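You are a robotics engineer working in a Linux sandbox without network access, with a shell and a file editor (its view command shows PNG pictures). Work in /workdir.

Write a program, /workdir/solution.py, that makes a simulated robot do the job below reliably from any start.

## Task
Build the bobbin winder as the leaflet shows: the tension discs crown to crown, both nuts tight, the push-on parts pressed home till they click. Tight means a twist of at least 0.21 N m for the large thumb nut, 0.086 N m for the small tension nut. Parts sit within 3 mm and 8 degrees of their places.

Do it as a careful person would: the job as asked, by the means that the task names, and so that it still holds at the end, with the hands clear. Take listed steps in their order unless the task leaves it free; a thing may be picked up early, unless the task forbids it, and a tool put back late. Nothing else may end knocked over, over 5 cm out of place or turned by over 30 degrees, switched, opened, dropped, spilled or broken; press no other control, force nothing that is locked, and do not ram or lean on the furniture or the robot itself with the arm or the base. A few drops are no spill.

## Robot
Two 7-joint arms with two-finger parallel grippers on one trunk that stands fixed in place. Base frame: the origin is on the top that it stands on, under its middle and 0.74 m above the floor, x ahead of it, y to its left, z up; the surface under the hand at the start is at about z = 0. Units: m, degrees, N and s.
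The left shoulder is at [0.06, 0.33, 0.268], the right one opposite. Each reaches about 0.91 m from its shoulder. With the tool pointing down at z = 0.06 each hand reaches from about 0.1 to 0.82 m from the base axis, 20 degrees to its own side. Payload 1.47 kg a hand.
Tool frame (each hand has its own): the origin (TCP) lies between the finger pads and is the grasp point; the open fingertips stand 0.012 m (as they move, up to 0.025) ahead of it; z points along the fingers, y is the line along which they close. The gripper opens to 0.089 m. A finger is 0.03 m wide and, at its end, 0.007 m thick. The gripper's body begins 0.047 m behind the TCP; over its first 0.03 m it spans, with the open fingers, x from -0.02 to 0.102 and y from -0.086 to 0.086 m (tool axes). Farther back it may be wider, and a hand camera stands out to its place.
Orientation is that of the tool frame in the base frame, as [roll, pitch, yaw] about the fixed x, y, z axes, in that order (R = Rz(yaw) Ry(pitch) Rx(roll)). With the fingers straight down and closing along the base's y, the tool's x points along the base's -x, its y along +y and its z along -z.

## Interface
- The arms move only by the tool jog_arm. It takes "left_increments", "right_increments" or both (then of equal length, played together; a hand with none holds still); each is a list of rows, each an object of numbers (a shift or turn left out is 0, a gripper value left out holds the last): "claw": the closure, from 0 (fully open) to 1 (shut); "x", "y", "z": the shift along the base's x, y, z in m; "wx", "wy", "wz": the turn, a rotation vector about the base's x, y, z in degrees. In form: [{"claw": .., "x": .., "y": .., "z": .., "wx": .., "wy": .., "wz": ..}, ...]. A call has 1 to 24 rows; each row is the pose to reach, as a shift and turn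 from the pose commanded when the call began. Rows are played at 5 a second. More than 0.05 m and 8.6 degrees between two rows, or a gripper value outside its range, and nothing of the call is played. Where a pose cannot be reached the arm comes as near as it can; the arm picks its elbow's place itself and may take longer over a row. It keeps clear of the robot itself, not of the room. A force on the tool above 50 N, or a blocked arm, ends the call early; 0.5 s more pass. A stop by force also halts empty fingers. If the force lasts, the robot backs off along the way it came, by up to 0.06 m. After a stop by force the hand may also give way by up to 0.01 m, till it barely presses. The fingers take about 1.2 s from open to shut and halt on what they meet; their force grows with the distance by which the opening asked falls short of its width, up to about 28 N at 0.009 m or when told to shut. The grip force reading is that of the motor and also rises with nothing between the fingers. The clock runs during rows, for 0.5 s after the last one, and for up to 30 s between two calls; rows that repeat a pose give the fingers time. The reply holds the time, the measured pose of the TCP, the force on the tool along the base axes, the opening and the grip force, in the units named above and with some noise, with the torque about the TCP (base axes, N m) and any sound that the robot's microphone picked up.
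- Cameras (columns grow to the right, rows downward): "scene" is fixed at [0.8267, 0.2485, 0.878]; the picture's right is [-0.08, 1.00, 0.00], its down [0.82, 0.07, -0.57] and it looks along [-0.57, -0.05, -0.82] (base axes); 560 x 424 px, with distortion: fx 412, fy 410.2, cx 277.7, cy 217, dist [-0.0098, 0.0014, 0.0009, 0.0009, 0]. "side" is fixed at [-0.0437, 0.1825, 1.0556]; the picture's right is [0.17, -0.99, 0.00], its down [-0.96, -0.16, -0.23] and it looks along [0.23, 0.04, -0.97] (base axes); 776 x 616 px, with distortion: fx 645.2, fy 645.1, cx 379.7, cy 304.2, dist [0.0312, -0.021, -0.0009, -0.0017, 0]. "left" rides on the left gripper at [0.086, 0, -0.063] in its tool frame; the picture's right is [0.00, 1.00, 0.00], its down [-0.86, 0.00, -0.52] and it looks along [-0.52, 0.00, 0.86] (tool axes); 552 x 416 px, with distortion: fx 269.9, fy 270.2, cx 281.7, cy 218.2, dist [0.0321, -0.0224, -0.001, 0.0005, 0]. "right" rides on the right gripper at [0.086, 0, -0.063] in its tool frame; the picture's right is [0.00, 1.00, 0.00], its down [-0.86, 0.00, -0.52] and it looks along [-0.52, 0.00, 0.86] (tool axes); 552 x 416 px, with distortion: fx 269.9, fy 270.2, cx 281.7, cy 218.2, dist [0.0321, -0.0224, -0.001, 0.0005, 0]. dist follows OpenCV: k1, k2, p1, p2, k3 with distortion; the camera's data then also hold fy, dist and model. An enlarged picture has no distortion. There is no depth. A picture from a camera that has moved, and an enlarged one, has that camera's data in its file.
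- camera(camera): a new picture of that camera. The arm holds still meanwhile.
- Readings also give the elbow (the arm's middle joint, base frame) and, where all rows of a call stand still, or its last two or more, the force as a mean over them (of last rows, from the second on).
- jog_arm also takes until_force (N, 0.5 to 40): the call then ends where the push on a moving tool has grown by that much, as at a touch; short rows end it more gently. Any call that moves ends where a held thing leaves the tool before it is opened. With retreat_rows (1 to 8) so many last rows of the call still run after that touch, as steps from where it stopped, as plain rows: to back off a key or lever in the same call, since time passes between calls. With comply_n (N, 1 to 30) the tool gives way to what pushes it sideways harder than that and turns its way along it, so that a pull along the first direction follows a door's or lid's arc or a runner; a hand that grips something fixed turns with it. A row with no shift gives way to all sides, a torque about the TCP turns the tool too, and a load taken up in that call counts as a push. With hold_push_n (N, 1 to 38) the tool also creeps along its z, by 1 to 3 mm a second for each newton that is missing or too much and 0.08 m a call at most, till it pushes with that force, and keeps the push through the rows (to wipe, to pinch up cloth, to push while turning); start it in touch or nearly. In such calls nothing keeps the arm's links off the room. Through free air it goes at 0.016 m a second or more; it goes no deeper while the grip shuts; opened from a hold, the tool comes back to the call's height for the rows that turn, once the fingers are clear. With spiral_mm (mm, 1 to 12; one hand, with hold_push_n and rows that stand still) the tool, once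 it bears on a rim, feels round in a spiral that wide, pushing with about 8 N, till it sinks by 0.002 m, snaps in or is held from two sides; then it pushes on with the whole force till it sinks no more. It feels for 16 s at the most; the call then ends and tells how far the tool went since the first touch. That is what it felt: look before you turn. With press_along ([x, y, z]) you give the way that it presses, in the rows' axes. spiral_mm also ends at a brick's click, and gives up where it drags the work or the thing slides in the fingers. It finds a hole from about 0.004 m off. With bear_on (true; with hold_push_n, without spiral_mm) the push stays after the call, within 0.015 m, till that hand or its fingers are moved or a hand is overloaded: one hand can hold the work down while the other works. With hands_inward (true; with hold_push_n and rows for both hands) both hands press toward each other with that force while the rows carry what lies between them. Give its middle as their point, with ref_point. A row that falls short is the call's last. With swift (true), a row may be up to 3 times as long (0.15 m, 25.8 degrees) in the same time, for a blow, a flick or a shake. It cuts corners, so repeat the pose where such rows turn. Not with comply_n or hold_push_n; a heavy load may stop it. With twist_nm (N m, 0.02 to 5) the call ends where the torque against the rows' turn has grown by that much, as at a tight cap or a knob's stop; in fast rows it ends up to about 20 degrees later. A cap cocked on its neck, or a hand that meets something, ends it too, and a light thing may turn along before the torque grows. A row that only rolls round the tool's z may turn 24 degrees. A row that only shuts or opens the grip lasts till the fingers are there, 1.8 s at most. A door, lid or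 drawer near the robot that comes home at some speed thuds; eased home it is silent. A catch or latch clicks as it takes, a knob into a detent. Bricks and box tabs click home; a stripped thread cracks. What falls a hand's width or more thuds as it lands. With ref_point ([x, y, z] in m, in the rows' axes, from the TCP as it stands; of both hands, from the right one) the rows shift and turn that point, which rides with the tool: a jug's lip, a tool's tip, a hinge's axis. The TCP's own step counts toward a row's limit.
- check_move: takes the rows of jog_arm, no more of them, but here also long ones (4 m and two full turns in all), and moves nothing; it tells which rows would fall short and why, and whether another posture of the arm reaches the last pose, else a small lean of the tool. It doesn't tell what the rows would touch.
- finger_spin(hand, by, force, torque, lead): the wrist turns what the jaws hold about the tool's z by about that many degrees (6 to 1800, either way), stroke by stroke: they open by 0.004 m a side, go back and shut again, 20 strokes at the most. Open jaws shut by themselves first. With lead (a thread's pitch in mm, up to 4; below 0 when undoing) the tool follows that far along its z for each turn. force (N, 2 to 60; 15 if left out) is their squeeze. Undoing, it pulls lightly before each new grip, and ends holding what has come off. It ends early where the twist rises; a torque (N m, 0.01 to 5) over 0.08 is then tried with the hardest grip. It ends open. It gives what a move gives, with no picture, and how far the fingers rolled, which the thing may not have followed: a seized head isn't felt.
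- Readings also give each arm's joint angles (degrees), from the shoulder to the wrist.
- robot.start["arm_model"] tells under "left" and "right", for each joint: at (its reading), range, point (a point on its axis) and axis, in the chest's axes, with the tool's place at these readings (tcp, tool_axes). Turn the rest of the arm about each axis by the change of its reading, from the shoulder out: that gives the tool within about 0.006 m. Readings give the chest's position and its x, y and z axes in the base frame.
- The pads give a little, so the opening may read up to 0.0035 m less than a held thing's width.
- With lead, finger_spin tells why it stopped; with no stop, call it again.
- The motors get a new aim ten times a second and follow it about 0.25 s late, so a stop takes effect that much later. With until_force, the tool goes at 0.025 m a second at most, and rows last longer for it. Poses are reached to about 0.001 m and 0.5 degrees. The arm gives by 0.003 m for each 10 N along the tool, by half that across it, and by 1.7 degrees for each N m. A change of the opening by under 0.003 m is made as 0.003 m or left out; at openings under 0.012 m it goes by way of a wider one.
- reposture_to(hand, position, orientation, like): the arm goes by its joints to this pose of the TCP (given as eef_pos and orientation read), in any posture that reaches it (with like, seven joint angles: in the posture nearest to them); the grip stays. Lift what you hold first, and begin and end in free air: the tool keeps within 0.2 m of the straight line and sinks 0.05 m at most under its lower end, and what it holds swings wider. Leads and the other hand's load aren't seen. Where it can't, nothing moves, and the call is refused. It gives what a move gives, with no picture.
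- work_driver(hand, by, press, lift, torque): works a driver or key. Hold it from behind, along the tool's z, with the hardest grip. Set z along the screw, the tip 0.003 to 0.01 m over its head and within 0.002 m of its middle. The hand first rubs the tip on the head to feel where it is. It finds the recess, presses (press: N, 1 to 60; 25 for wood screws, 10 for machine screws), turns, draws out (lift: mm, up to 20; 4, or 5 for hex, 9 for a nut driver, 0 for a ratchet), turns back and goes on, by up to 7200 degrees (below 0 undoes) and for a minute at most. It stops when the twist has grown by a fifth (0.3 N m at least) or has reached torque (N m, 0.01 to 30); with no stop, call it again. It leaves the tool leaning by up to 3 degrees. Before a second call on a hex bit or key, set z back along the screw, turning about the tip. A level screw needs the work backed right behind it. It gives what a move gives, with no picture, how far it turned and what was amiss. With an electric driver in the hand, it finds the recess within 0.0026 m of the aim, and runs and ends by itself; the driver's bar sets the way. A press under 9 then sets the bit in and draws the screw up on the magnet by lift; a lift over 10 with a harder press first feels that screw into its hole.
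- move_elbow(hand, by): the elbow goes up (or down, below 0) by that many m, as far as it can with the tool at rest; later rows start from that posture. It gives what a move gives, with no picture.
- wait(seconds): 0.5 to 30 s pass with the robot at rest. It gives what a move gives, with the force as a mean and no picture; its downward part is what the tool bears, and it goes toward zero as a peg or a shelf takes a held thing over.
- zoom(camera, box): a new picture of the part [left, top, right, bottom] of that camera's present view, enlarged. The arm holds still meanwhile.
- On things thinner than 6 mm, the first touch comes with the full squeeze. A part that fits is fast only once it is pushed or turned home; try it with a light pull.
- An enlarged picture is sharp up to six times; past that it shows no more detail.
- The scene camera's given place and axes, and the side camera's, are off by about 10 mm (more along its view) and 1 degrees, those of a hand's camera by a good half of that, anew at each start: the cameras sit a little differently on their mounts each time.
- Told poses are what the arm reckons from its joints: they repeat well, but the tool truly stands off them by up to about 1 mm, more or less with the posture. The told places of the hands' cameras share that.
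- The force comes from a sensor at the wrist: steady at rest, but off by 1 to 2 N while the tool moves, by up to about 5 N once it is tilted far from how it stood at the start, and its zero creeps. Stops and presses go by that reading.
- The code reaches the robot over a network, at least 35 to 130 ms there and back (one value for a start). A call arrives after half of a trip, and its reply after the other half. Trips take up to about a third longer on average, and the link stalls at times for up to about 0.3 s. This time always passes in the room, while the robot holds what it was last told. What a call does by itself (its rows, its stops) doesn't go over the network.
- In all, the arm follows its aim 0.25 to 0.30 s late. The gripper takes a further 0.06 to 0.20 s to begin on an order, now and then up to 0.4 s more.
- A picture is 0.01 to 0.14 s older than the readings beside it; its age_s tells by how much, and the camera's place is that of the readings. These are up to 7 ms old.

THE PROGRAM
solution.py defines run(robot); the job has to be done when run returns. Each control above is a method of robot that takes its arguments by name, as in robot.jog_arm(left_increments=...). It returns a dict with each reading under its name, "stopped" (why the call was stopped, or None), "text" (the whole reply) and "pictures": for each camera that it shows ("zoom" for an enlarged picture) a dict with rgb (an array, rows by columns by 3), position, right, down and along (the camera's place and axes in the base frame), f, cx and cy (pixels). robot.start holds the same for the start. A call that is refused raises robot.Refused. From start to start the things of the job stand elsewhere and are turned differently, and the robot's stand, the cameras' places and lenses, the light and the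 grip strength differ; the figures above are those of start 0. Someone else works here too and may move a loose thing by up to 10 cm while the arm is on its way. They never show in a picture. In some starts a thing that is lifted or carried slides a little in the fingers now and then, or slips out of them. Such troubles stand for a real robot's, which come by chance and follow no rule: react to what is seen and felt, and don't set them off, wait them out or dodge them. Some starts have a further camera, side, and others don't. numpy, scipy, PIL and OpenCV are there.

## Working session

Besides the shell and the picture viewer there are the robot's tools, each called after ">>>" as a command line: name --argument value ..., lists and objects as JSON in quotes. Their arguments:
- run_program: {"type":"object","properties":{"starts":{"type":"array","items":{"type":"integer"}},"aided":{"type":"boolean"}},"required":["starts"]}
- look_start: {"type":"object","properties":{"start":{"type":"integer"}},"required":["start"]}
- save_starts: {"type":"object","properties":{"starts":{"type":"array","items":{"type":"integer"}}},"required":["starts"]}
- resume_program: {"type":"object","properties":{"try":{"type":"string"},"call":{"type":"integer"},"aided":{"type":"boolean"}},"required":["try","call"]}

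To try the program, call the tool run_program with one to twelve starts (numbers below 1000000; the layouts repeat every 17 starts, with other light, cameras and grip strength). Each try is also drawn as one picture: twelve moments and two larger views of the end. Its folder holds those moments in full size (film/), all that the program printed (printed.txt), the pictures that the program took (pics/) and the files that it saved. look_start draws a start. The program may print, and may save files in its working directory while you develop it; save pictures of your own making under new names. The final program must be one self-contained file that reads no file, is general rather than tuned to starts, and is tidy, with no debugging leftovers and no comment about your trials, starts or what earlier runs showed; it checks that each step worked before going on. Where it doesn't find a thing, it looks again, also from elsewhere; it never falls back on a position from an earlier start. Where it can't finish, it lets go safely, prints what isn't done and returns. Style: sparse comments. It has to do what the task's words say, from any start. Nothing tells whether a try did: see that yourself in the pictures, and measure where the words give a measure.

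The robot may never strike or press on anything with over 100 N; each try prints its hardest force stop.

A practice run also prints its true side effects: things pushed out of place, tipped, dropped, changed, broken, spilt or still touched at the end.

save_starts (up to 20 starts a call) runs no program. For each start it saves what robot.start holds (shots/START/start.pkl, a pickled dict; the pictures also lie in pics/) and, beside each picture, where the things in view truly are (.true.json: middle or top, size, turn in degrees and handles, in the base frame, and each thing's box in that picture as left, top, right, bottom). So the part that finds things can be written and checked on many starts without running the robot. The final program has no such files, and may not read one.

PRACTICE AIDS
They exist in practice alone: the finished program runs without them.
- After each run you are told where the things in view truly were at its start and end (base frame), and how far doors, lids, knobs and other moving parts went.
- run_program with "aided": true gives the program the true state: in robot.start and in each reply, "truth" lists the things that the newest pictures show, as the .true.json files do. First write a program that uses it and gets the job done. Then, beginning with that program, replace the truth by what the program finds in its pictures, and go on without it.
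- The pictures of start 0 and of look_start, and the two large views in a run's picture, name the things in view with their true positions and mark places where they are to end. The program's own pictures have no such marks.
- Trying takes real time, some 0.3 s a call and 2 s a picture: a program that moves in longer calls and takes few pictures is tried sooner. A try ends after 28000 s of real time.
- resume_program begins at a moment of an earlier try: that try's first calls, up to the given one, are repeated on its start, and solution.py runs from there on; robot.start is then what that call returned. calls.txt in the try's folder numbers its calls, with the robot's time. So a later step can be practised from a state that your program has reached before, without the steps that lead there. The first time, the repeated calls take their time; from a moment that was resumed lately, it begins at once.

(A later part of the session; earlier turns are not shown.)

```bash
cd /workdir; sed -n 270,310p src/20_arm.py; cat src/40_find.py
```

```text
        poses, trees = hand.tools(ends), [[ends[:1]], [ends[1:]]]
        for lift in (25, 55, 90, 140, 220):
            heights = np.maximum(poses[:, 2, 3].min() + lift - poses[:, 2, 3], 0)
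            stops, reached = hand.solve(raised(poses, heights), ends, rounds=12)
            good = [reached[k] and free(ends[k], stops[k]) for k in (0, 1)]
            for k in np.flatnonzero(good):
                trees[k].append(np.array([ends[k], stops[k]]))
            first, last = trees[0][-1], trees[1][-1]
            if any(good) and free(first[-1], last[-1]):
                return [*first[1:], *last[::-1]]
        for count in range(400):
            first, last = (tree[self.random.integers(len(tree))][-1] for tree in trees)
            share = np.clip(self.random.normal(0.5, [0.3] * 6 + [0.6]), 0, 1)
            via = first + share * (last - first) + self.random.normal(0, min(0.1 + count / 200, 0.5), 7)
            via = np.clip(via, *hand.limits.T)
            if free(via, via):
                first, last = (next((path for path in sorted((np.vstack([path, via]) for path in tree), key=length_of)[:5]
                                     if free(*path[-2:])), None) for tree in trees)
                if first is not None and last is not None:
                    return [*first[1:], *last[-2::-1]]
                for tree, path in zip(trees, (first, last)):
                    tree += [] if path is None else [path]
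        return None

    def swing(self, hand, joints, target=None, halvings=2):
        """Moves the arm by its joints, in shorter legs if the robot will not do it in one."""
        target = hand.tools(joints[None])[0] if target is None else target
        try:
            reply = self.call('reposture_to', hand=hand.side, position=(place_of(target) / 1000).tolist(),
                              orientation=Rotation.from_matrix(target[:3, :3]).as_euler('xyz', True).tolist(),
                              like=np.degrees(joints).tolist())
        except Trouble:
            return (halvings > 0 and self.swing(hand, (hand.joints + joints) / 2, None, halvings - 1)
                    and self.swing(hand, joints, target, halvings - 1))
        arrived = not reply['stopped'] and norm(place_of(hand.pose - target)) < 10
        hand.aim = target if arrived else hand.pose
        self.check_hold(hand, reply)
        return arrived

    def travel(self, hand, goal, pose=None):
        """Takes the arm to a posture through free air; tells whether it got there."""


# ---------------------------------------------------------------- finding things

YAWS = np.arange(0, 360, 15)


class Bench(Rig):
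    """Finds the plate, the leaflet, the peg board and the loose parts."""

    def __init__(self, robot):
        super().__init__(robot)
        self.plate = self.room = self.board = self.leaflet = None
        self.start_shape = np.vstack([self.body(hand, hand.joints)[0] for hand in self.hands])

    def ready_hands(self):
        return sorted((hand for hand in self.hands if hand.plate is not None), key=lambda hand: hand is not self.busy)

    def look(self, hands, point, distance, span, yaws=YAWS, yaw_costs=0, skip=()):
        """Brings a hand's camera to see a point from this distance; returns the hand and its picture."""
        poses, costs = [], []
        for tilt in (0, -18, 18):
            for yaw, cost in zip(yaws, np.broadcast_to(yaw_costs, len(yaws))):
                pose = downward(yaw, tilt)
                poses.append(moved(pose, point - apply(pose, CAMERA_AT + distance * unit(np.array([-0.47, 0, 1])))))
                costs.append(cost + abs(tilt) / 18)
        sight = self.in_sight([apply(pose, CAMERA_AT) for pose in poses], point, ('unseen', *skip))
        costs = costs + 6 * np.exp(-np.maximum(sight, 0) / (0.12 * span))
        options = [option._replace(cost=option.cost + (hand is not hands[0]))
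                   for hand in hands for option in self.options(hand, poses, FULL_OPENING, costs=costs)]
        option = self.reach(sorted(options, key=lambda option: option.cost))
        if option is None:
            return None, None
        if option.hand.width < FULL_OPENING - 5:
            self.set_jaws(option.hand, FULL_OPENING)
        return option.hand, self.zoom(option.hand, point, span)

    def set_plate(self, plate):
        self.plate = plate
        self.room = plate if place_of(plate) @ plate[:3, 1] > 0 else plate @ frame(turn=180 * Z)
        self.room = moved(self.room, -place_of(self.room) * Z)
        self.things['plate'] = [box(plate, -PLATE.half - TOP * Z, PLATE.half)]
        for site in ('axle', 'pin', 'post'):
            self.things[site] = blocks_of(FIXTURES[site], on_plate(plate, site))

    def set_leaflet(self, foot, half_width):
        """The leaflet leans back from its foot line, and the bench may end right behind it."""
        self.leaflet = (foot, half_width)
        slope = foot @ frame(turn=LEAFLET_SLOPE * X)
        depth = LEAFLET_HEIGHT * np.cos(np.radians(LEAFLET_SLOPE))
        self.things['leaflet'] = [box(slope, (-half_width, -4, -60), (half_width, LEAFLET_HEIGHT, 6)),
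                                  box(foot, (-half_width, 0.6 * depth, 0), (half_width, 1.3 * depth, 160))]
        own = np.vstack([self.start_shape, [(*hand.foot, 150) for hand in self.hands]])
        local = apply(inverse(self.room), own[:, :3])
        back = max(apply(inverse(self.room), place_of(foot))[1] + depth, (local[:, 1] + own[:, 3]).max())
        left, right = min(-580, local[:, 0].min() - 150), max(580, local[:, 0].max() + 300)
        self.things['walls'] = [box(self.room, low, high) for low, high in (
            ((-2000, back, 0), (2000, 2000, 2000)), ((-2000, -2000, 0), (left, 2000, 2000)),
            ((right, -2000, 0), (2000, 2000, 2000)))]

    def find_plate(self):
        """Finds the plate, with the hands kept high and over the ground that the arms covered at the start."""
        for hand in self.hands:
            self.jog(hand, moved(hand.aim, max(0, 400 - hand.pose[2, 3]) * Z), FULL_OPENING)
        self.things['unseen'] = [box(frame(), (-900, -900, 0), (900, 900, 95))]
        sides = [frame(turn=yaw * Z) for yaw in YAWS[::2]]
        reaches = [(self.start_shape[:, :3] @ side[:3, 0] + self.start_shape[:, 3]).max() for side in sides]
        self.things['walls'] = [box(side, (max(reach, 250) + 10, -2000, 0), (2000, 2000, 2000))
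                                for side, reach in zip(sides, reaches)]
        for distance in (470, 520, 490, 560):
            pictures = [self.call('camera', camera=name)['pictures'][name] for name in self.robot.start['pictures']]
            guesses = [find_dark_slab(View(picture), PLATE, TOP) for picture in pictures]
            for _, guess in sorted(guesses, key=lambda guess: -guess[0] + 9 * (norm(place_of(guess[1])) > 750))[:3]:
                nearer = sorted(self.hands, key=lambda hand: norm(hand.foot - place_of(guess)))
                hand, view = self.look(nearer, place_of(guess), distance, 330,
                                       yaw_costs=self.random.uniform(0, 1, len(YAWS)))
                if view is not None and self.confirm_plate(view):
                    return hand
        raise Impasse('the base plate was not found')

    def confirm_plate(self, view):
        rough, found = find_dark_slab(view, PLATE, TOP)[1], []
        for way in (rough, rough @ frame(turn=180 * Z)):
            def bodies(x):
                return [(view, *body) for body in plate_bodies(shifted(way, x))]

            x = fit_from_afar(bodies, np.zeros(6), [15, 15, 9, 0.7, 0.7, 3], 35)
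            shares = [view.support(solid, pose, slack=1.2)[0] for _, solid, pose in bodies(x)]
            found.append((np.mean(shares[:len(FIXTURES)]), shifted(way, x)))
        (worse, _), (better, plate) = sorted(found, key=lambda entry: entry[0])
        #L log('   plate %.2f %.2f' % (worse, better), place_of(plate))
        if better < max(0.4, worse + 0.15):
            return False
        self.set_plate(frame((*place_of(plate)[:2], TOP), heading(plate[:3, 0]) * Z))
        self.set_leaflet(self.room @ frame((40, 140, 0)), 320)
        return True

    def calibrate(self, hand):
        """Learns how the camera truly sits on the hand, and where the plate stands by this arm's reckoning."""
        views, seen, plate = [], [], self.plate
        for height, along in ((240, 0), (200, -40), (170, 40), (125, -65), (125, 65), (125, 0)):
            crowding = sum((3 * np.cos(np.radians(YAWS - yaw) / 2) ** 8 for yaw in seen), 0 * YAWS)
            poses = [moved(downward(yaw), apply(plate, (share * along, 0, height)))
                     for share in (1, 0.5, 0) for yaw in YAWS]
            costs = np.add.outer([0, 2, 4], crowding).ravel()
            option = self.reach(self.options(hand, poses, FULL_OPENING, costs=costs))
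            if option is not None:
                seen.append(heading(option.pose[:, 0]))
                views.append(self.zoom(hand, place_of(option.pose) - (height - 10) * Z, height))
        if len(views) < 3:
            return

        def bodies(x):
            listed = plate_bodies(shifted(plate, np.r_[x[6:9], 0, 0, x[9]]))
            for view in views:
                view.set_mount(frame(x[:3], x[3:6]))
            return [(view, solid, pose) for view in views for solid, pose in listed]

        sigma = np.array([7, 7, 9, 0.8, 0.8, 0.8, 12, 12, 0.05, 3])
        x = fit_from_afar(bodies, fit_from_afar(bodies, np.zeros(10), sigma, 27), sigma, 12)
        x = fit(bodies, x, sigma, [2.5, 1.5, 1, 0.7])
        plate, x[6:] = shifted(plate, np.r_[x[6:9], 0, 0, x[9]]), 0
        x[8] = self.feel_plate(hand, plate) - plate[2, 3]
        x[:3] += x[8] * CAMERA[:3, :3].T @ -Z
        x = fit(bodies, x, sigma, [1, 0.7, 0.5, 0.5])
        if np.median([view.support(solid, pose, slack=0.4)[0] for view, solid, pose in bodies(x)
                      if view.shows(place_of(pose))]) > 0.3:
            hand.mount, hand.plate = frame(x[:3], x[3:6]), shifted(plate, np.r_[x[6:9], 0, 0, x[9]])

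    def feel_plate(self, hand, plate):
        """The height of the plate's top, by a light touch of the shut fingertips."""
        self.set_jaws(hand, 10)
        reach = tip_reach(hand.width)
        poses = [moved(downward(yaw), apply(plate, (u, v, reach + 5))) for yaw in YAWS
                 for u, v in ((5, 38), (-25, -38), (-25, 38))]
        option = self.reach(self.options(hand, poses, hand.width, rise=85, near=('plate',), held=('unseen',)))
        level = plate[2, 3]
        if option is not None:
            self.jog(hand, option.pose)
            if self.jog(hand, raised(option.pose, -9), step=1, until_force=3):
                level = np.clip(hand.pose[2, 3] - reach, level - 2, level + 2)
            self.jog(hand, option.hover, FULL_OPENING)
        return level

    def find_leaflet(self, hand):
        """Finds the line where the bench's colour gives way to the whiter paper."""
        toward = heading(-self.room[:3, 1])
        _, view = self.look([hand], apply(self.room, (40, 170, 0)), 450, 600, toward + np.array([0, -15, 15]))
        if view is None:
            return
        us, vs, count = np.arange(-400, 480, 2), np.arange(90, 360, 2), LEAFLET_WIDTH // 2
        found = []
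        for yaw in np.arange(-14, 14.1, 1):
            base = self.room @ frame(turn=yaw * Z)
            image, shown = view.from_above(base, us, vs)
            white = np.where(shown, np.log((image[..., 2] + 8) / (image[..., 1] + 8)), np.nan)
            rise = np.nan_to_num(np.clip(white[6:] - white[:-6], -0.12, 0.12)).astype(np.float32)
            found.append((cv2.GaussianBlur(cv2.blur(rise, (count, 1)), (1, 7), 1.5), base))
        score, base = max(found, key=lambda entry: entry[0].max())
        row = score.max(1).argmax()
        likely = us[score[row] > 0.96 * score.max()]
        if score.max() > 0.03:
            self.set_leaflet(base @ frame(((likely[0] + likely[-1]) / 2, vs[row + 3], 0)),
                             (LEAFLET_WIDTH + likely[-1] - likely[0]) / 2 + 5)

    def find_board(self, view):
        back = inverse(self.plate)
        contrast, rough = find_dark_slab(view, BOARD, TOP, lambda at: (abs(apply(back, at)) < PLATE.half + 8)[..., :2].all(-1))
        if contrast < 0.35:
            return
        starts = [shifted(rough, np.r_[rough[:3, :2] @ (u, v), 0, 0, 0]) for u in (-7, 0, 7) for v in (-7, 0, 7)]
        poses = [shifted(start, fit(lambda x: [(view, BOARD, shifted(start, x))], np.zeros(6), [6, 6, 0.1, 0.1, 0.1, 3],
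                                    [4, 3, 2, 1.5])) for start in starts]
        board = max(poses + [self.board] * (self.board is not None), key=lambda pose: view.support(BOARD, pose, slack=1)[0])
        self.board = board
        self.things['board'] = [box(self.board, -BOARD.half - TOP * Z, BOARD.half)]
        self.things['pegs'] = [cylinder(self.board @ frame((u * PEG_PITCH, v * PEG_PITCH, 0)), 6.5, 11)
                               for u in (-1, 0, 1) for v in (-1, 0, 1)]

    def in_view(self, view, points):
        """Whether the picture shows these places on the bench, and some room round them."""
        framed = view.shows(points[:, None] + 16 * np.array([X, -X, Y, -Y])).all(1) & (norm(points - view.eye) < 560)
        return framed & (self.in_sight(view.eye, points, ('unseen', 'pegs', *PARTS, *SITES)) > 2)

    def on_bench(self, points):
        solid = [block for name in ('leaflet', 'walls', 'mast', 'feet') for block in self.things[name]]
        return distances(solid, np.c_[points, np.full(len(points), 4)]) > 0
```

```bash
cd /workdir; cat src/45_parts.py
```

```text
Guess = namedtuple('Guess', 'score share pose')
LYING = ('knob', 'guide post', 'spring')
SURE = 30


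def best(guesses):
    return max(guesses.values(), key=lambda guess: guess.score)


def where(guesses):
    name = max(guesses, key=lambda name: guesses[name].score)
    return middle_of(name, guesses[name].pose)


def middle_of(name, pose):
    return apply(pose, PARTS[name].solid.middle)


def size_of(name):
    return max(2 * PARTS[name].solid.radius, PARTS[name].solid.height)


def swung(name, pose, x):
    """A part's pose, moved by x[:3] and turned about its middle by x[3:]."""
    middle = PARTS[name].solid.middle
    return shifted(pose @ frame(middle), x) @ frame(-middle)


def standing(solid, tilt, spot):
    """Poses of a body tilted like this, with its middle over a spot and its lowest point on the bench."""
    pose = frame(turn=tilt * Y) @ frame(-solid.middle)
    pose = raised(pose, -apply(pose, solid.outline @ [X, Z])[:, 2].min())
    return [frame(spot, yaw * Z) @ pose for yaw in YAWS[::3][:None if tilt > 1 else 1]]


def crowned(view, pose):
    """From -1, for a disc's flat face with its even shade, to 1 for the highlights of a crown."""
    angles = np.radians(np.arange(0, 360, 10))
    rings = np.multiply.outer([6, 8.5, 11], np.c_[np.cos(angles), np.sin(angles), 0 * angles]) + 3 * Z
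    light = np.log(view.sample(view.project(apply(pose, rings))) + 10)
    unrest = np.median(norm(light - np.roll(light, 3, 1))) * np.median(norm(light[0] - light[2]))
    return np.clip(np.log(unrest / 0.085 + 1e-6), -1, 1)


def find_on_crank(view, wheel, solid, lifts=(0,)):
    """How clearly a body shows at the crank's place on the wheel, and the wheel's pose that puts the crank there."""
    def turned(x):
        return wheel @ frame(turn=x[0] * Z) @ frame(x[1] * X)

    def body(x):
        return solid, crank_of(turned(x)) @ frame(x[2] * Z)

    others = [(WHEEL, wheel)]
    rough = sorted(((angle, 0, lift) for angle in np.arange(-180, 180, 1.5) for lift in lifts),
                   key=lambda x: -np.prod(view.support(*body(x), others, 0.9)))
    fine = [fit(lambda x: [(view, *body(x))], x, [2, 0.7, 0.3 * len(lifts)], [1.5, 1, 0.6], others) for x in rough[:6]]
    x = max(fine, key=lambda x: view.support(*body(x), others, 0.35)[0])
    #L log('   crank', solid is KNOB, x, view.support(*body(x), others, 0.35))
    share, length = view.support(*body(x), others, 0.35)
    return (share - 0.35) * length, turned(x)


class Store(Bench):
    """Keeps track of the loose parts."""

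    def __init__(self, robot):
        super().__init__(robot)
        self.sightings, self.loose, self.built = [], {}, {}

    def pose_of(self, name):
        return self.plate @ self.built[name] if name in self.built else self.loose.get(name, (None,))[-1]

    def sure_of(self, name):
        return name in self.loose and self.loose[name].score > SURE

    def known(self):
        return [name for name in PARTS if name in self.built or self.sure_of(name)]

    def unbuilt(self):
        return [name for name in PARTS if name not in self.built and all(hand.held != name for hand in self.hands)]

    def support_under(self, point):
        """What a thing at this place rests on, and how high that is."""
        if 'wheel' in self.known() and 17 < norm((point - place_of(self.pose_of('wheel')))[:2]) < WHEEL.radius:
            return 'wheel', self.pose_of('wheel')[2, 3] + CRANK_FOOT
        for name, slab, pose in (('plate', PLATE, self.plate), ('board', BOARD, self.board)):
            if pose is not None and (abs(apply(inverse(pose), point)) < slab.half)[:2].all():
                return name, TOP
        return 'bench', 0

    def spots(self, view):
        """Places on the bench at which the picture shows something."""
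        spots = []
        for pixel in round_spots(view, 7 * view.scale_at(view.on_level(view.size / 2, 0))):
            levels = [self.support_under(view.on_level(pixel, z + 8))[1] for z in (27, 11, 0)]
            spots.append(view.on_level(pixel, 8 + next(level for level, z in zip(levels, (25, 8, 0)) if level >= z)))
        spots = np.reshape(spots, (-1, 3))
        return spots[self.in_view(view, spots) & self.on_bench(spots)]

    def stances(self, name, spot, any_stance):
        """Poses in which a part may rest near this spot, and how far it may be off them."""
        solid, (support, level) = PARTS[name].solid, self.support_under(spot)
        on_board, poses = support == 'board', []
        for pose in solid.stances:
            if pose[2, 2] > 0.99 or (pose[2, 2] < -0.99 and any_stance and 'disc' not in name and name not in REVERSIBLE):
                poses.append(pose)
            elif abs(pose[2, 2]) < 0.99 and (any_stance or name in LYING):
                poses += [frame(turn=yaw * Z) @ pose for yaw in range(0, 360, 12 if solid.height > 30 else 20)]
        if on_board and name == 'spool pin':
            poses.append(frame(-12 * Z))
        loose = on_board or any_stance
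        if loose and solid.height < solid.radius:
            poses += [pose for tilt in ((8, 16, 26) if name == 'wheel' else [22]) for pose in standing(solid, tilt, -Z)]
        return [raised(pose, level + 4 * on_board) for pose in poses], [3, 3, 0.4 + 2.6 * loose] + [1 + 5 * loose] * 2 + [10]

    def appraise(self, view, name, pose, sigma):
        """Fits a part to the picture and tells how well it explains what is seen."""
        solid = PARTS[name].solid
        pose = view.slide(solid, pose, 4)[1]
        x = fit(lambda x: [(view, solid, swung(name, pose, x))], np.zeros(6), sigma, [2, 1.2, 0.7, 0.4])
        pose = swung(name, pose, x)
        share, length = view.support(solid, pose)
        if length < 40:
            return Guess(0, 0, pose)
        tint = min(1, tint_share(view.colours_in(solid, pose), PARTS[name].tint) / 0.25)
        score = (length * (share - 0.3) - ((x / sigma)[2:5] ** 2).sum()) * (0.2 + 0.8 * tint)
        if name in ('lower disc', 'upper disc', 'washer'):
            score *= min(1, 1 + 0.5 * crowned(view, pose) * (1 if name == 'lower disc' else -1))
        return Guess(score, share * tint, pose)

    def recognise(self, view, spot, names, any_stance=False):
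        """What the thing at this spot may be, as a guess for each name."""
        pixel, tries = view.project(spot), []
        patch = cv2.getRectSubPix(view.smooth, (int(36 * view.scale_at(spot)),) * 2, tuple(pixel))[::3, ::3]
        for name in names:
            solid = PARTS[name].solid
            if tint_share(patch, PARTS[name].tint) > 0.01:
                poses, sigma = self.stances(name, spot, any_stance)
                middles = [middle_of(name, pose) for pose in poses]
                slid = [view.slide(solid, moved(pose, view.on_level(pixel, middle[2]) - middle), min(26, 6 + size_of(name) / 2))
                        for pose, middle in zip(poses, middles)]
                tries += [(score, name, pose, sigma) for score, pose in sorted(slid, key=lambda s: -s[0])[:2 + any_stance]]
        tries.sort(key=lambda entry: -entry[0])
        guesses = {}
        for score, name, pose, sigma in tries[:8 + 4 * any_stance]:
            if score > max(8, 0.4 * tries[0][0]):
                guess = self.appraise(view, name, pose, sigma)
                if guess.share > 0.4 and guess.score > guesses.get(name, (12,))[0]:
                    guesses[name] = guess._replace(pose=self.put_down(view, name, guess.pose)[0])
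        #L log('   seen', spot.round(), [(n, round(g.score), round(g.share, 2), round(tilt_of(g.pose)), middle_of(n, g.pose).round(1).tolist()) for n, g in sorted(guesses.items(), key=lambda e: -e[1].score)[:3]])
        return guesses

    def put_down(self, view, name, pose):
        """A part's pose, put down on its support if the picture allows that, and whether it does."""
        middle = middle_of(name, pose)
        stance = min(PARTS[name].solid.stances, key=lambda stance: abs(tilt_of(stance) - tilt_of(pose)))
        stance = frame(turn=heading(axis_of(pose)) * Z) @ (np.eye(4) if pose[2, 2] > 0.9 else stance)
        (support, level), rest = self.support_under(middle), middle_of(name, stance)
        levels, slack, on_peg = [level], max(1, norm(view.eye - middle) / 130), False
        if support == 'board':
            pegged = view.on_level(view.project(middle), PEG_SHOULDER + rest[2]) * [1, 1, 0] + 16 * Z
            on_peg = distances(self.things['pegs'], np.r_[pegged, 0]) < -3.5 and abs(pose[2, 2]) > 0.9
            levels = [level, TOP - 8] if name == 'spool pin' else [PEG_SHOULDER] if on_peg else [level, PEG_SHOULDER]
        z = rest[2] + min(levels, key=lambda level: abs(level + rest[2] - middle[2]))
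        askew = angle_between(axis_of(stance), axis_of(pose)) * (3 if name == 'wheel' else 1)
        if askew < 7 * slack and abs(z - middle[2]) < (3 + 3 * on_peg) * slack:
            return moved(stance, view.on_level(view.project(middle), z) - rest), True
        return pose, False

    def forget(self, point, radius):
        self.sightings = [guesses for guesses in self.sightings if norm(where(guesses) - point) > radius]
        self.sort_out()

    def note(self, guesses):
        """Adds a sighting, unless a better one of the same thing is at hand."""
        if guesses and all(best(old).score < best(guesses).score for old in self.sightings
                           if norm(where(old) - where(guesses)) < 14):
            self.forget(where(guesses), 14)
            self.sightings.append(guesses)
            self.sort_out()

    def sort_out(self):
        """Gives each name to one of the things seen, so that the scores add up to the most."""
        names = self.unbuilt()
        scores = np.array([[guesses.get(name, (0,))[0] for name in names] for guesses in self.sightings])
        scores = scores.reshape(len(self.sightings), len(names))
        self.loose = {names[k]: self.sightings[i][names[k]] for i, k in zip(*linear_sum_assignment(scores, True))
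                      if scores[i, k] > 0}
        for name in PARTS:
            pose = self.pose_of(name)
            self.things[name] = [] if pose is None else [block for body in bodies_of(name, pose) for block in blocks_of(*body)]

    def taken(self, points):
        """How near these points come to something that is known."""
        blocks = [block for name in (*self.known(), 'axle', 'pin', 'post') for block in self.things[name]]
        marks = apply(self.plate, [*SCREWS, (*SITES['guide hole'], 0), (*SITES['spool hole'], 0),
                                   *(PLATE.half * [[1, 1, 0], [1, -1, 0], [-1, 1, 0], [-1, -1, 0]])])
        return min(distances(blocks, np.c_[points, np.zeros(len(points))]).min(), norm(marks[:, None] - points).min() - 4)

    def scan(self, point, any_stance, wanted=None, yaw_costs=0):
        """Looks at the bench round a point and closer at all that is new there; returns the picture.

        A wanted part is also looked for right next to the things that are known."""
        hand, view = self.look(self.ready_hands(), point, 340, 300, yaw_costs=yaw_costs)
        if view is None:
            return None
        if self.board is None or view.shows(place_of(self.board), -60):
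            self.find_board(view)
        for guesses in list(self.sightings):
            name = max(guesses, key=lambda name: guesses[name].score)
            if (self.in_view(view, where(guesses)[None])[0]
                    and view.support(PARTS[name].solid, guesses[name].pose, slack=2)[0] < 0.3):
                self.forget(where(guesses), 1)
        closer = None
        for spot in self.spots(view) if 'wheel' in self.unbuilt() else ():
            if not self.sure_of('wheel'):
                self.note(self.recognise(view, spot, ['wheel'], any_stance))
        for spot in self.spots(view):
            pixel = view.project(spot)
            new = self.taken(np.linspace(view.on_level(pixel, 0), view.on_level(pixel, 90), 40)) > 3
            if new or (wanted and not self.sure_of(wanted) and norm(spot - point) < 120):
                if closer is None or norm(closer.project(spot) - closer.size / 2) > 60 + 50 * (not new):
                    closer = self.zoom(hand, spot, 80)
                guesses = self.recognise(closer, spot, self.unbuilt() if new else [wanted], any_stance)
                if new or (guesses and self.taken(where(guesses)[None]) > 1):
                    self.note(guesses)
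        return view

    def search(self, names, around, any_stance=False):
        """Looks over the bench, outward from a point, till these parts are found."""
        grid = np.mgrid[-480:481:20, -340:301:20, 8:9].reshape(3, -1).T
        unseen = apply(self.room, grid)
        unseen = unseen[self.on_bench(unseen)]
        for _ in range(16):
            if all(self.sure_of(name) for name in names) or not len(unseen):
                break
            worth = np.exp(-(norm(unseen - around) / 150) ** 1.5)
            apart = norm(unseen[:, None] - unseen)
            point = unseen[(np.exp(-(apart / 120) ** 2) @ worth).argmax()]
            view = self.scan(point, any_stance)
            seen = norm(unseen - point) < (70 if view is None else 30)
            unseen = unseen[~(seen if view is None else seen | self.in_view(view, unseen))]

    def find(self, name):
        """Looks for a part where it was last seen, from several sides, and then all over the bench."""
        around, crowding = self.last_seen.get(name, place_of(self.board if self.board is not None else self.plate)), 0
        around = np.r_[around[:2], 8]
        for count in range(4):
            if count == 2:
                self.search([name], around, True)
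            if self.sure_of(name):
                return
            view = self.scan(around, True, name if count else None, crowding)
            if view is not None:
                crowding = crowding + 5 * np.cos(np.radians(YAWS - heading(view.eye - around)) / 2) ** 4
        if name not in self.loose:
            raise Impasse(f'the {name} was not found')

    def survey(self):
        hand = self.find_plate()
        self.find_leaflet(hand)
        for each in (hand, self.other(hand)):
            self.calibrate(each)
        if not self.ready_hands():
            raise Impasse('neither hand camera could be lined up with the base plate')
        self.set_plate(self.ready_hands()[0].plate)
        self.scan(apply(self.plate, (PLATE.half[0] + 100, 0, 0)), False)
        self.search(PARTS, place_of(self.plate))
        self.things['unseen'] = [box(frame(), (-900, -900, 0), (900, 900, 56))]

    def inspect(self, hand, name):
        """Measures a loose part from close by."""
        solid, spot = PARTS[name].solid, middle_of(name, self.loose[name].pose)
        view = self.zoom(hand, spot, 22 + 1.1 * size_of(name))
        guesses = self.recognise(view, spot, self.unbuilt(), name in self.last_seen or tilt_of(self.loose[name].pose) > 30)
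        self.forget(spot, 14)
        self.note(guesses)
        if name not in guesses or self.loose.get(name) is not guesses[name] or guesses[name].score < 0.7 * SURE:
            self.last_seen[name] = spot
            raise Trouble(f'the {name} is not where it was')
        pose, resting = self.put_down(view, name, guesses[name].pose)
        if resting:
            x = fit(lambda x: [(view, solid, swung(name, pose, x))], np.zeros(6), [1, 1, 0.02, 0.02, 0.02, 4], [0.7, 0.4, 0.3])
            pose = swung(name, pose, x)
        if name == 'wheel':
            pose = frame(place_of(pose), turn_between(np.eye(4), find_on_crank(view, pose, CRANK_PIN)[1]))
        guesses[name] = guesses[name]._replace(pose=pose)
        self.sort_out()
```

```bash
cd /workdir; cat src/50_pick.py
```

```text
# ---------------------------------------------------------------- taking and putting down

CARRY_HEIGHT = 68
LEANS = tuple(sign * lean for lean in (0, 12, 20, 26, 35, 45, 55, 63, 70) for sign in (1, -1))

# A held part is to come down by rise to any of the poses, and may be let go above it by any of the lifts.
Goal = namedtuple('Goal', 'poses rise lifts leans')


def squared(pose):
    """The same axis and foot, with x in the upright plane through the axis."""
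    return frame(place_of(pose), heading(axis_of(pose)) * Z) @ frame(turn=tilt_of(pose) * Y)


def reversed_pose(name, pose):
    return pose @ frame(PARTS[name].solid.height * Z, 180 * X)


def spun(pose):
    return np.array([pose @ frame(turn=spin * Z) for spin in YAWS])


class Picker(Store):
    """Takes loose parts so that they can be brought to a goal, by way of the bench if need be."""

    def grasps(self, name, pose, hold, leans):
        """Tool poses that take a part across its axis with the fingertips clear of its support, and their costs."""
        contact, skin = apply(pose, hold.height * Z), apply(pose, skin_of(PARTS[name].solid)[:, :3])
        headroom = contact[2] - self.support_under(middle_of(name, pose))[1] - 0.7
        tools, costs = [], []
        for yaw in YAWS:
            square = squared(pose) @ downward(yaw)
            plumb = 5 * round(np.degrees(np.arctan2(-square[2, 0], -square[2, 2])) / 5)
            for tilt in {0, *(plumb + lean for lean in leans)}:
                tool = square @ frame(turn=tilt * Y)
                lean, roll, down = -tool[2, :3]
                room = headroom - abs(roll) * (hold.width / 2 + 7)
                least = np.clip(FINGER_HALF_WIDTH - min(room, hold.depth + 12 * abs(lean)) / (2 * abs(lean) + 1e-6), 0, 10)
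                asides = {np.sign(lean) * least, *((-9, 9) if leans or tilt else ())}
                for aside in asides if down > 0.3 > abs(roll) else ():
                    depth = min(hold.depth, (room - FINGER_HALF_WIDTH * abs(lean) + aside * lean) / down)
                    at = moved(tool, contact - apply(tool, (aside, 0, tip_reach(hold.width) - depth)))
                    x, y, z = apply(inverse(at), skin).T
                    wider = (abs(y) > hold.width / 2 + 0.5) & (abs(x) < FINGER_HALF_WIDTH + 1) & (z < tip_reach(hold.width) + 0.5)
                    if depth > min(2.5, headroom - 0.3) and not wider.any():
                        tools.append(at)
                        costs.append(abs(tilt) / 25 + 2 * lean ** 2 + 12 * abs(roll) + 4 / max(depth, 1) + abs(aside) / 8)
        return np.reshape(tools, (-1, 4, 4)), np.array(costs)

    def grasp_room(self, name, pose, hold, tools):
        """The room round the fingers while they close on a part."""
        near = (name, self.support_under(middle_of(name, pose))[0])
        return np.minimum(*(self.hand_room(tools, hold.width + more, near=near, held=('unseen',)) for more in (0, 11)))

    def place_options(self, hand, name, grip, width, goal):
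        """Ways to bring a part, gripped like this, to a goal; each is tagged with the part's pose and the lift."""
        tools, held = goal.poses @ inverse(grip), (name, 'unseen')
        lifts = np.full(len(tools), np.inf)
        for lift in goal.lifts:
            index = np.flatnonzero(lifts == np.inf)
            room = np.minimum(*(self.hand_room(raised(tools[index], lift), width + more, held=held) for more in (1.5, 7)))
            lifts[index[room > 0.7]] = lift
        index = np.flatnonzero(lifts < np.inf)
        poses, tools, lifts = goal.poses[index], tools[index], lifts[index]
        return [option._replace(tag=(poses[option.tag], lifts[option.tag])) for option in self.options(
            hand, raised(tools, lifts), width + 7, goal.rise - lifts, 0.3 * lifts, held=held)]

    def plan(self, name, pose, goal):
        """Ways to take a part from which it can be brought to a goal; each is tagged with the part's pose and the hold."""
        part, plans, onward, cheapest = PARTS[name], [], {}, np.inf
        near = (name, self.support_under(middle_of(name, pose))[0])
        rise = max(CARRY_HEIGHT, part.solid.height * abs(pose[2, 2]) + 25 - part.holds[0].height + part.holds[0].depth)
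        for leans in ((), goal.leans)[:1 + bool(goal.leans)]:
            picks = []
            for way_up in [pose, reversed_pose(name, pose)] if name in REVERSIBLE else [pose]:
                for hold in part.holds[:None if leans else 1]:
                    tools, costs = self.grasps(name, way_up, hold, leans)
                    costs = costs + 12 * np.exp(-self.grasp_room(name, pose, hold, tools).clip(-5) / 0.8)
                    picks += [pick._replace(tag=(way_up, hold), cost=pick.cost + 0.5 * (hand is not self.busy))
                              for hand in self.ready_hands()
                              for pick in self.options(hand, tools, hold.width + 11, rise, costs, near, ('unseen',))
                              if pick.cost < 40]
            for pick in sorted(picks, key=lambda pick: pick.cost):
                if pick.cost > cheapest + 1:
                    break
                grip = inverse(pick.pose) @ pick.tag[0]
                key = (pick.hand.side, *np.round(np.r_[place_of(grip) / 2, 12 * grip[:3, 0 if name == 'wheel' else 2]]))
                if key not in onward:
                    onward[key] = self.place_options(pick.hand, name, grip, pick.tag[1].width, goal)[:1]
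                for place in onward[key]:
                    plans.append(pick._replace(cost=pick.cost + place.cost))
                    cheapest = min(cheapest, plans[-1].cost)
            if cheapest < 13:
                break
        return sorted(plans, key=lambda plan: plan.cost)

    def pick(self, name, goal):
        """Takes a loose part; returns the hand, or None if no grasp leads to the goal."""
        for count in range(4):
            option = self.reach(self.plan(name, self.loose[name].pose, goal))
            if option is None:
                return None
            hand, (planned, hold) = option.hand, option.tag
            self.set_jaws(hand, hold.width + 11)
            self.inspect(hand, name)
            pose = self.loose[name].pose
            pose = reversed_pose(name, pose) if name in REVERSIBLE and axis_of(pose) @ axis_of(planned) < 0 else pose
            before, after = (apply(each, hold.height * Z) for each in (planned, pose))
            turn = turn_between(planned, pose) if name == 'wheel' else np.degrees(np.cross(axis_of(planned), axis_of(pose)))
            #L log('PICK', name, hand.side, 'cost %.1f' % option.cost, 'lean %.0f' % (180 - tilt_of(option.pose)), 'off', after - before, turn, 'grip', place_of(inverse(option.pose) @ planned))
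            target = frame(after, turn) @ frame(-before) @ option.pose
            change = max(norm(after - before) / 3, abs(after - before)[2], norm(turn) / 4)
            if (axis_of(pose) @ axis_of(planned) > 0 and change < 1 + count / 3
                    and self.grasp_room(name, pose, hold, target[None])[0] > 1 - count / 2):
                self.grasp(hand, name, pose, hold, target)
                return hand
        raise Trouble(f'the {name} could not be measured')

    def grasp(self, hand, name, pose, hold, target):
        tips = apply(target, finger_spheres(hold.width)[-4:, :3])[:, 2].min() - 0.5
        top = apply(pose, skin_of(PARTS[name].solid)[:, :3])[:, 2].max()
        advance = (tip_reach(hold.width) - tip_reach(hand.width)) * -target[2, 2]
        close_to_support = tips < self.support_under(middle_of(name, pose))[1] + 1.5
        self.jog(hand, raised(target, max(top + 8 - tips, 10)))
        if (self.jog(hand, raised(target, 3), step=4, until_force=4)
                or self.jog(hand, raised(target, -(advance + 2) * close_to_support), step=1, until_force=3)):
            self.jog(hand, raised(hand.aim, advance + 0.4))
        elif close_to_support:
            self.jog(hand, target)
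        if hand.pose[2, 3] < target[2, 3] + 2.5:
            self.jog(hand, hand.aim, 0, dwell=2)
        self.forget(middle_of(name, pose), 5)
        self.last_seen[name] = middle_of(name, pose)
        if not hold.width - 4 < hand.width < hold.width + 2:
            raise Trouble(f'the fingers missed the {name}')
        grip = inverse(hand.pose) @ pose
        contact = apply(grip, hold.height * Z)
        square = np.degrees(np.cross(axis_of(grip), unit(axis_of(grip) * [1, 0, 1])))
        hand.held, hand.held_width, hand.came_from = name, hand.width, pose
        self.set_grip(hand, frame(contact * [1, 0, 1], square) @ frame(-contact) @ grip)
        self.sort_out()
        self.measure_grip(hand, resting=True)
        self.jog(hand, raised(hand.aim, 6), step=3)
        self.withdraw(hand)

    def set_grip(self, hand, grip):
        hand.grip, hand.load = grip, carried(grip[None], skin_of(PARTS[hand.held].solid))[0]

    def measure_grip(self, hand, resting=False):
        """Sees how the part sits between the fingers; tells whether it has slid.

        One picture hardly tells a shift along the fingers from one across them. But while the part still rests its
        height is known, and later it is far likelier to slide down than aside."""
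        name = hand.held
        view = self.zoom(hand, middle_of(name, hand.pose @ hand.grip), 22 + size_of(name))
        down = unit(-view.tool[2, :3] * [1, 0, 1])
        axes = np.array([np.cross(Y, down), Y, down])

        def grip_at(x):
            return swung(name, hand.grip, np.r_[x[:3] @ axes, x[3:]])

        def bodies(x):
            return [(view, *body) for body in bodies_of(name, view.tool @ grip_at(x))]

        def share(x, slack=0.25):
            found, length = view.support(*bodies(x)[0][1:], slack=slack)
            return found * min(1, length / (whole + 1e-6))

        def fitted(asides, drops, tilts, sigma):
            starts = np.array([(aside, 0, drop, 0, tilt, 0) for aside in asides for drop in drops for tilt in tilts], float)
            rough = max(starts, key=lambda x: share(x, 0.6) - 0.015 * norm(x * [1, 0, 1, 0, 0.3, 0]))
            return fit(bodies, rough, sigma, [2, 1.2, 0.7, 0.4, 0.3])

        whole = view.support(*bodies(np.zeros(6))[0][1:])[1]
        if resting:
            x = fitted([0], [0], [0], [1.5, 0.5, 0.15, 0.4, 0.5, 2])
        else:
            x = fitted([0], range(-4, 9), [0], [0.12, 0.3, 2, 0.3, 0.4, 2])
            free = fitted(np.arange(-7.5, 8, 1.5), (-4, -2, 0, 2, 4), range(-20, 21, 5), [2, 0.5, 2, 0.7, 4, 2])
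            #L log('   likely', x, '%.2f' % share(x), 'free', free, '%.2f' % share(free))
            x = free if share(free) > share(x) + 0.3 else x
        self.set_grip(hand, grip_at(x))
        #L log('GRIP', name, 'rest' if resting else '', x, '%.2f' % share(0 * x)); truth_grip(hand)
        return (abs(x[[0, 2, 4]]) > [1.5, 1.5, 3]).any()

    def let_go(self, hand, width):
        hand.empty()
        self.set_jaws(hand, width + 8)
        self.withdraw(hand)

    def free_spots(self):
        """A few places on the bench with room round them, within easy reach of the hands; the best first."""
        grid = apply(self.room, np.mgrid[-400:401:20, -280:141:20, 0:1].reshape(3, -1).T)
        room = distances(self.blocks(('bench', 'unseen')), np.c_[grid + 6 * Z, np.zeros(len(grid))])
        stretch = np.mean([((norm(grid - hand.foot) - 420) / 160) ** 2 for hand in self.ready_hands()], 0)
        costs, spots = 12 * np.exp(-room / 35) + stretch + norm(grid - place_of(self.plate)) / 300, []
        for _ in range(3):
            spots.append(grid[costs.argmin()])
            costs = costs + 20 * (norm(grid - spots[-1]) < 130)
        return spots

    def rests(self, name):
        """Poses in which a part may be let go on a free spot, grouped by tilt and spot, the more upright first."""
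        solid, spots = PARTS[name].solid, self.free_spots()
        tilts = [tilt_of(stance) for stance in solid.stances]
        if tilts[0] < 1:
            tipping = np.degrees(np.arctan2(solid.outline[solid.outline[:, 1] < 0.1, 0].max(), solid.middle[2]))
            tilts += [share * tipping for share in (0.4, 0.8) if tipping > 40]
        return [standing(solid, tilt, spot) for tilt in sorted(tilts) for spot in spots]

    def bench_goal(self, poses, lifts=(0, 2, 4)):
        return Goal(np.concatenate([spun(pose) for pose in poses]), CARRY_HEIGHT, lifts, LEANS)

    def set_down(self, hand, wished=()):
        """Puts the held part on the bench: as wished, or so that it rests, or back, or else just as it is held."""
        name = hand.held
        as_held = standing(PARTS[name].solid, tilt_of(hand.pose @ hand.grip), self.free_spots()[0])
        goals = [self.bench_goal(poses) for poses in (*wished, *self.rests(name), [hand.came_from])]
        for goal in goals + [self.bench_goal(as_held, range(0, 30, 3))]:
            option = self.reach(self.place_options(hand, name, hand.grip, hand.held_width, goal))
            if option is not None:
                self.jog(hand, raised(option.pose, 14))
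                self.jog(hand, raised(option.pose, -1.5 * (option.tag[1] == 0)), step=1.5, until_force=3)
                self.last_seen[name] = middle_of(name, hand.pose @ hand.grip)
                return self.let_go(hand, hand.width + 4)
        raise Impasse(f'the {name} can be neither put on nor put down')

    def rearrange(self, name, goal):
        """Moves a part to a free spot, more upright than it is or at least so that it can go to its goal."""
        tilt = tilt_of(self.loose[name].pose)
        tilt = min(tilt, 180 - tilt) if name in REVERSIBLE else tilt
        for poses in self.rests(name):
            if tilt_of(poses[0]) > tilt - 20:
                poses = [pose for pose in poses if tilt_of(pose) < tilt + 35 and self.plan(name, pose, goal)]
            hand = self.pick(name, self.bench_goal(poses)) if poses else None
            if hand is not None:
                #L log('REARRANGE', name, tilt, '->', tilt_of(poses[0]), place_of(poses[0]))
                return self.set_down(hand, [poses])
        raise Trouble(f'the {name} is out of reach')

    def fetch(self, name, goal):
        """Gets a part into a hand so that it can go to its goal, and returns the hand."""
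        for count in range(5):
            if not self.sure_of(name):
                self.find(name)
            hand = self.pick(name, goal)
            if hand is not None:
                return hand
            if count == 0:
                hand, _ = self.look(self.ready_hands(), middle_of(name, self.loose[name].pose), 170, 200, skip=(name,))
                if hand is not None:
                    self.inspect(hand, name)
            else:
                self.rearrange(name, goal)
        raise Trouble(f'the {name} is out of reach')
```

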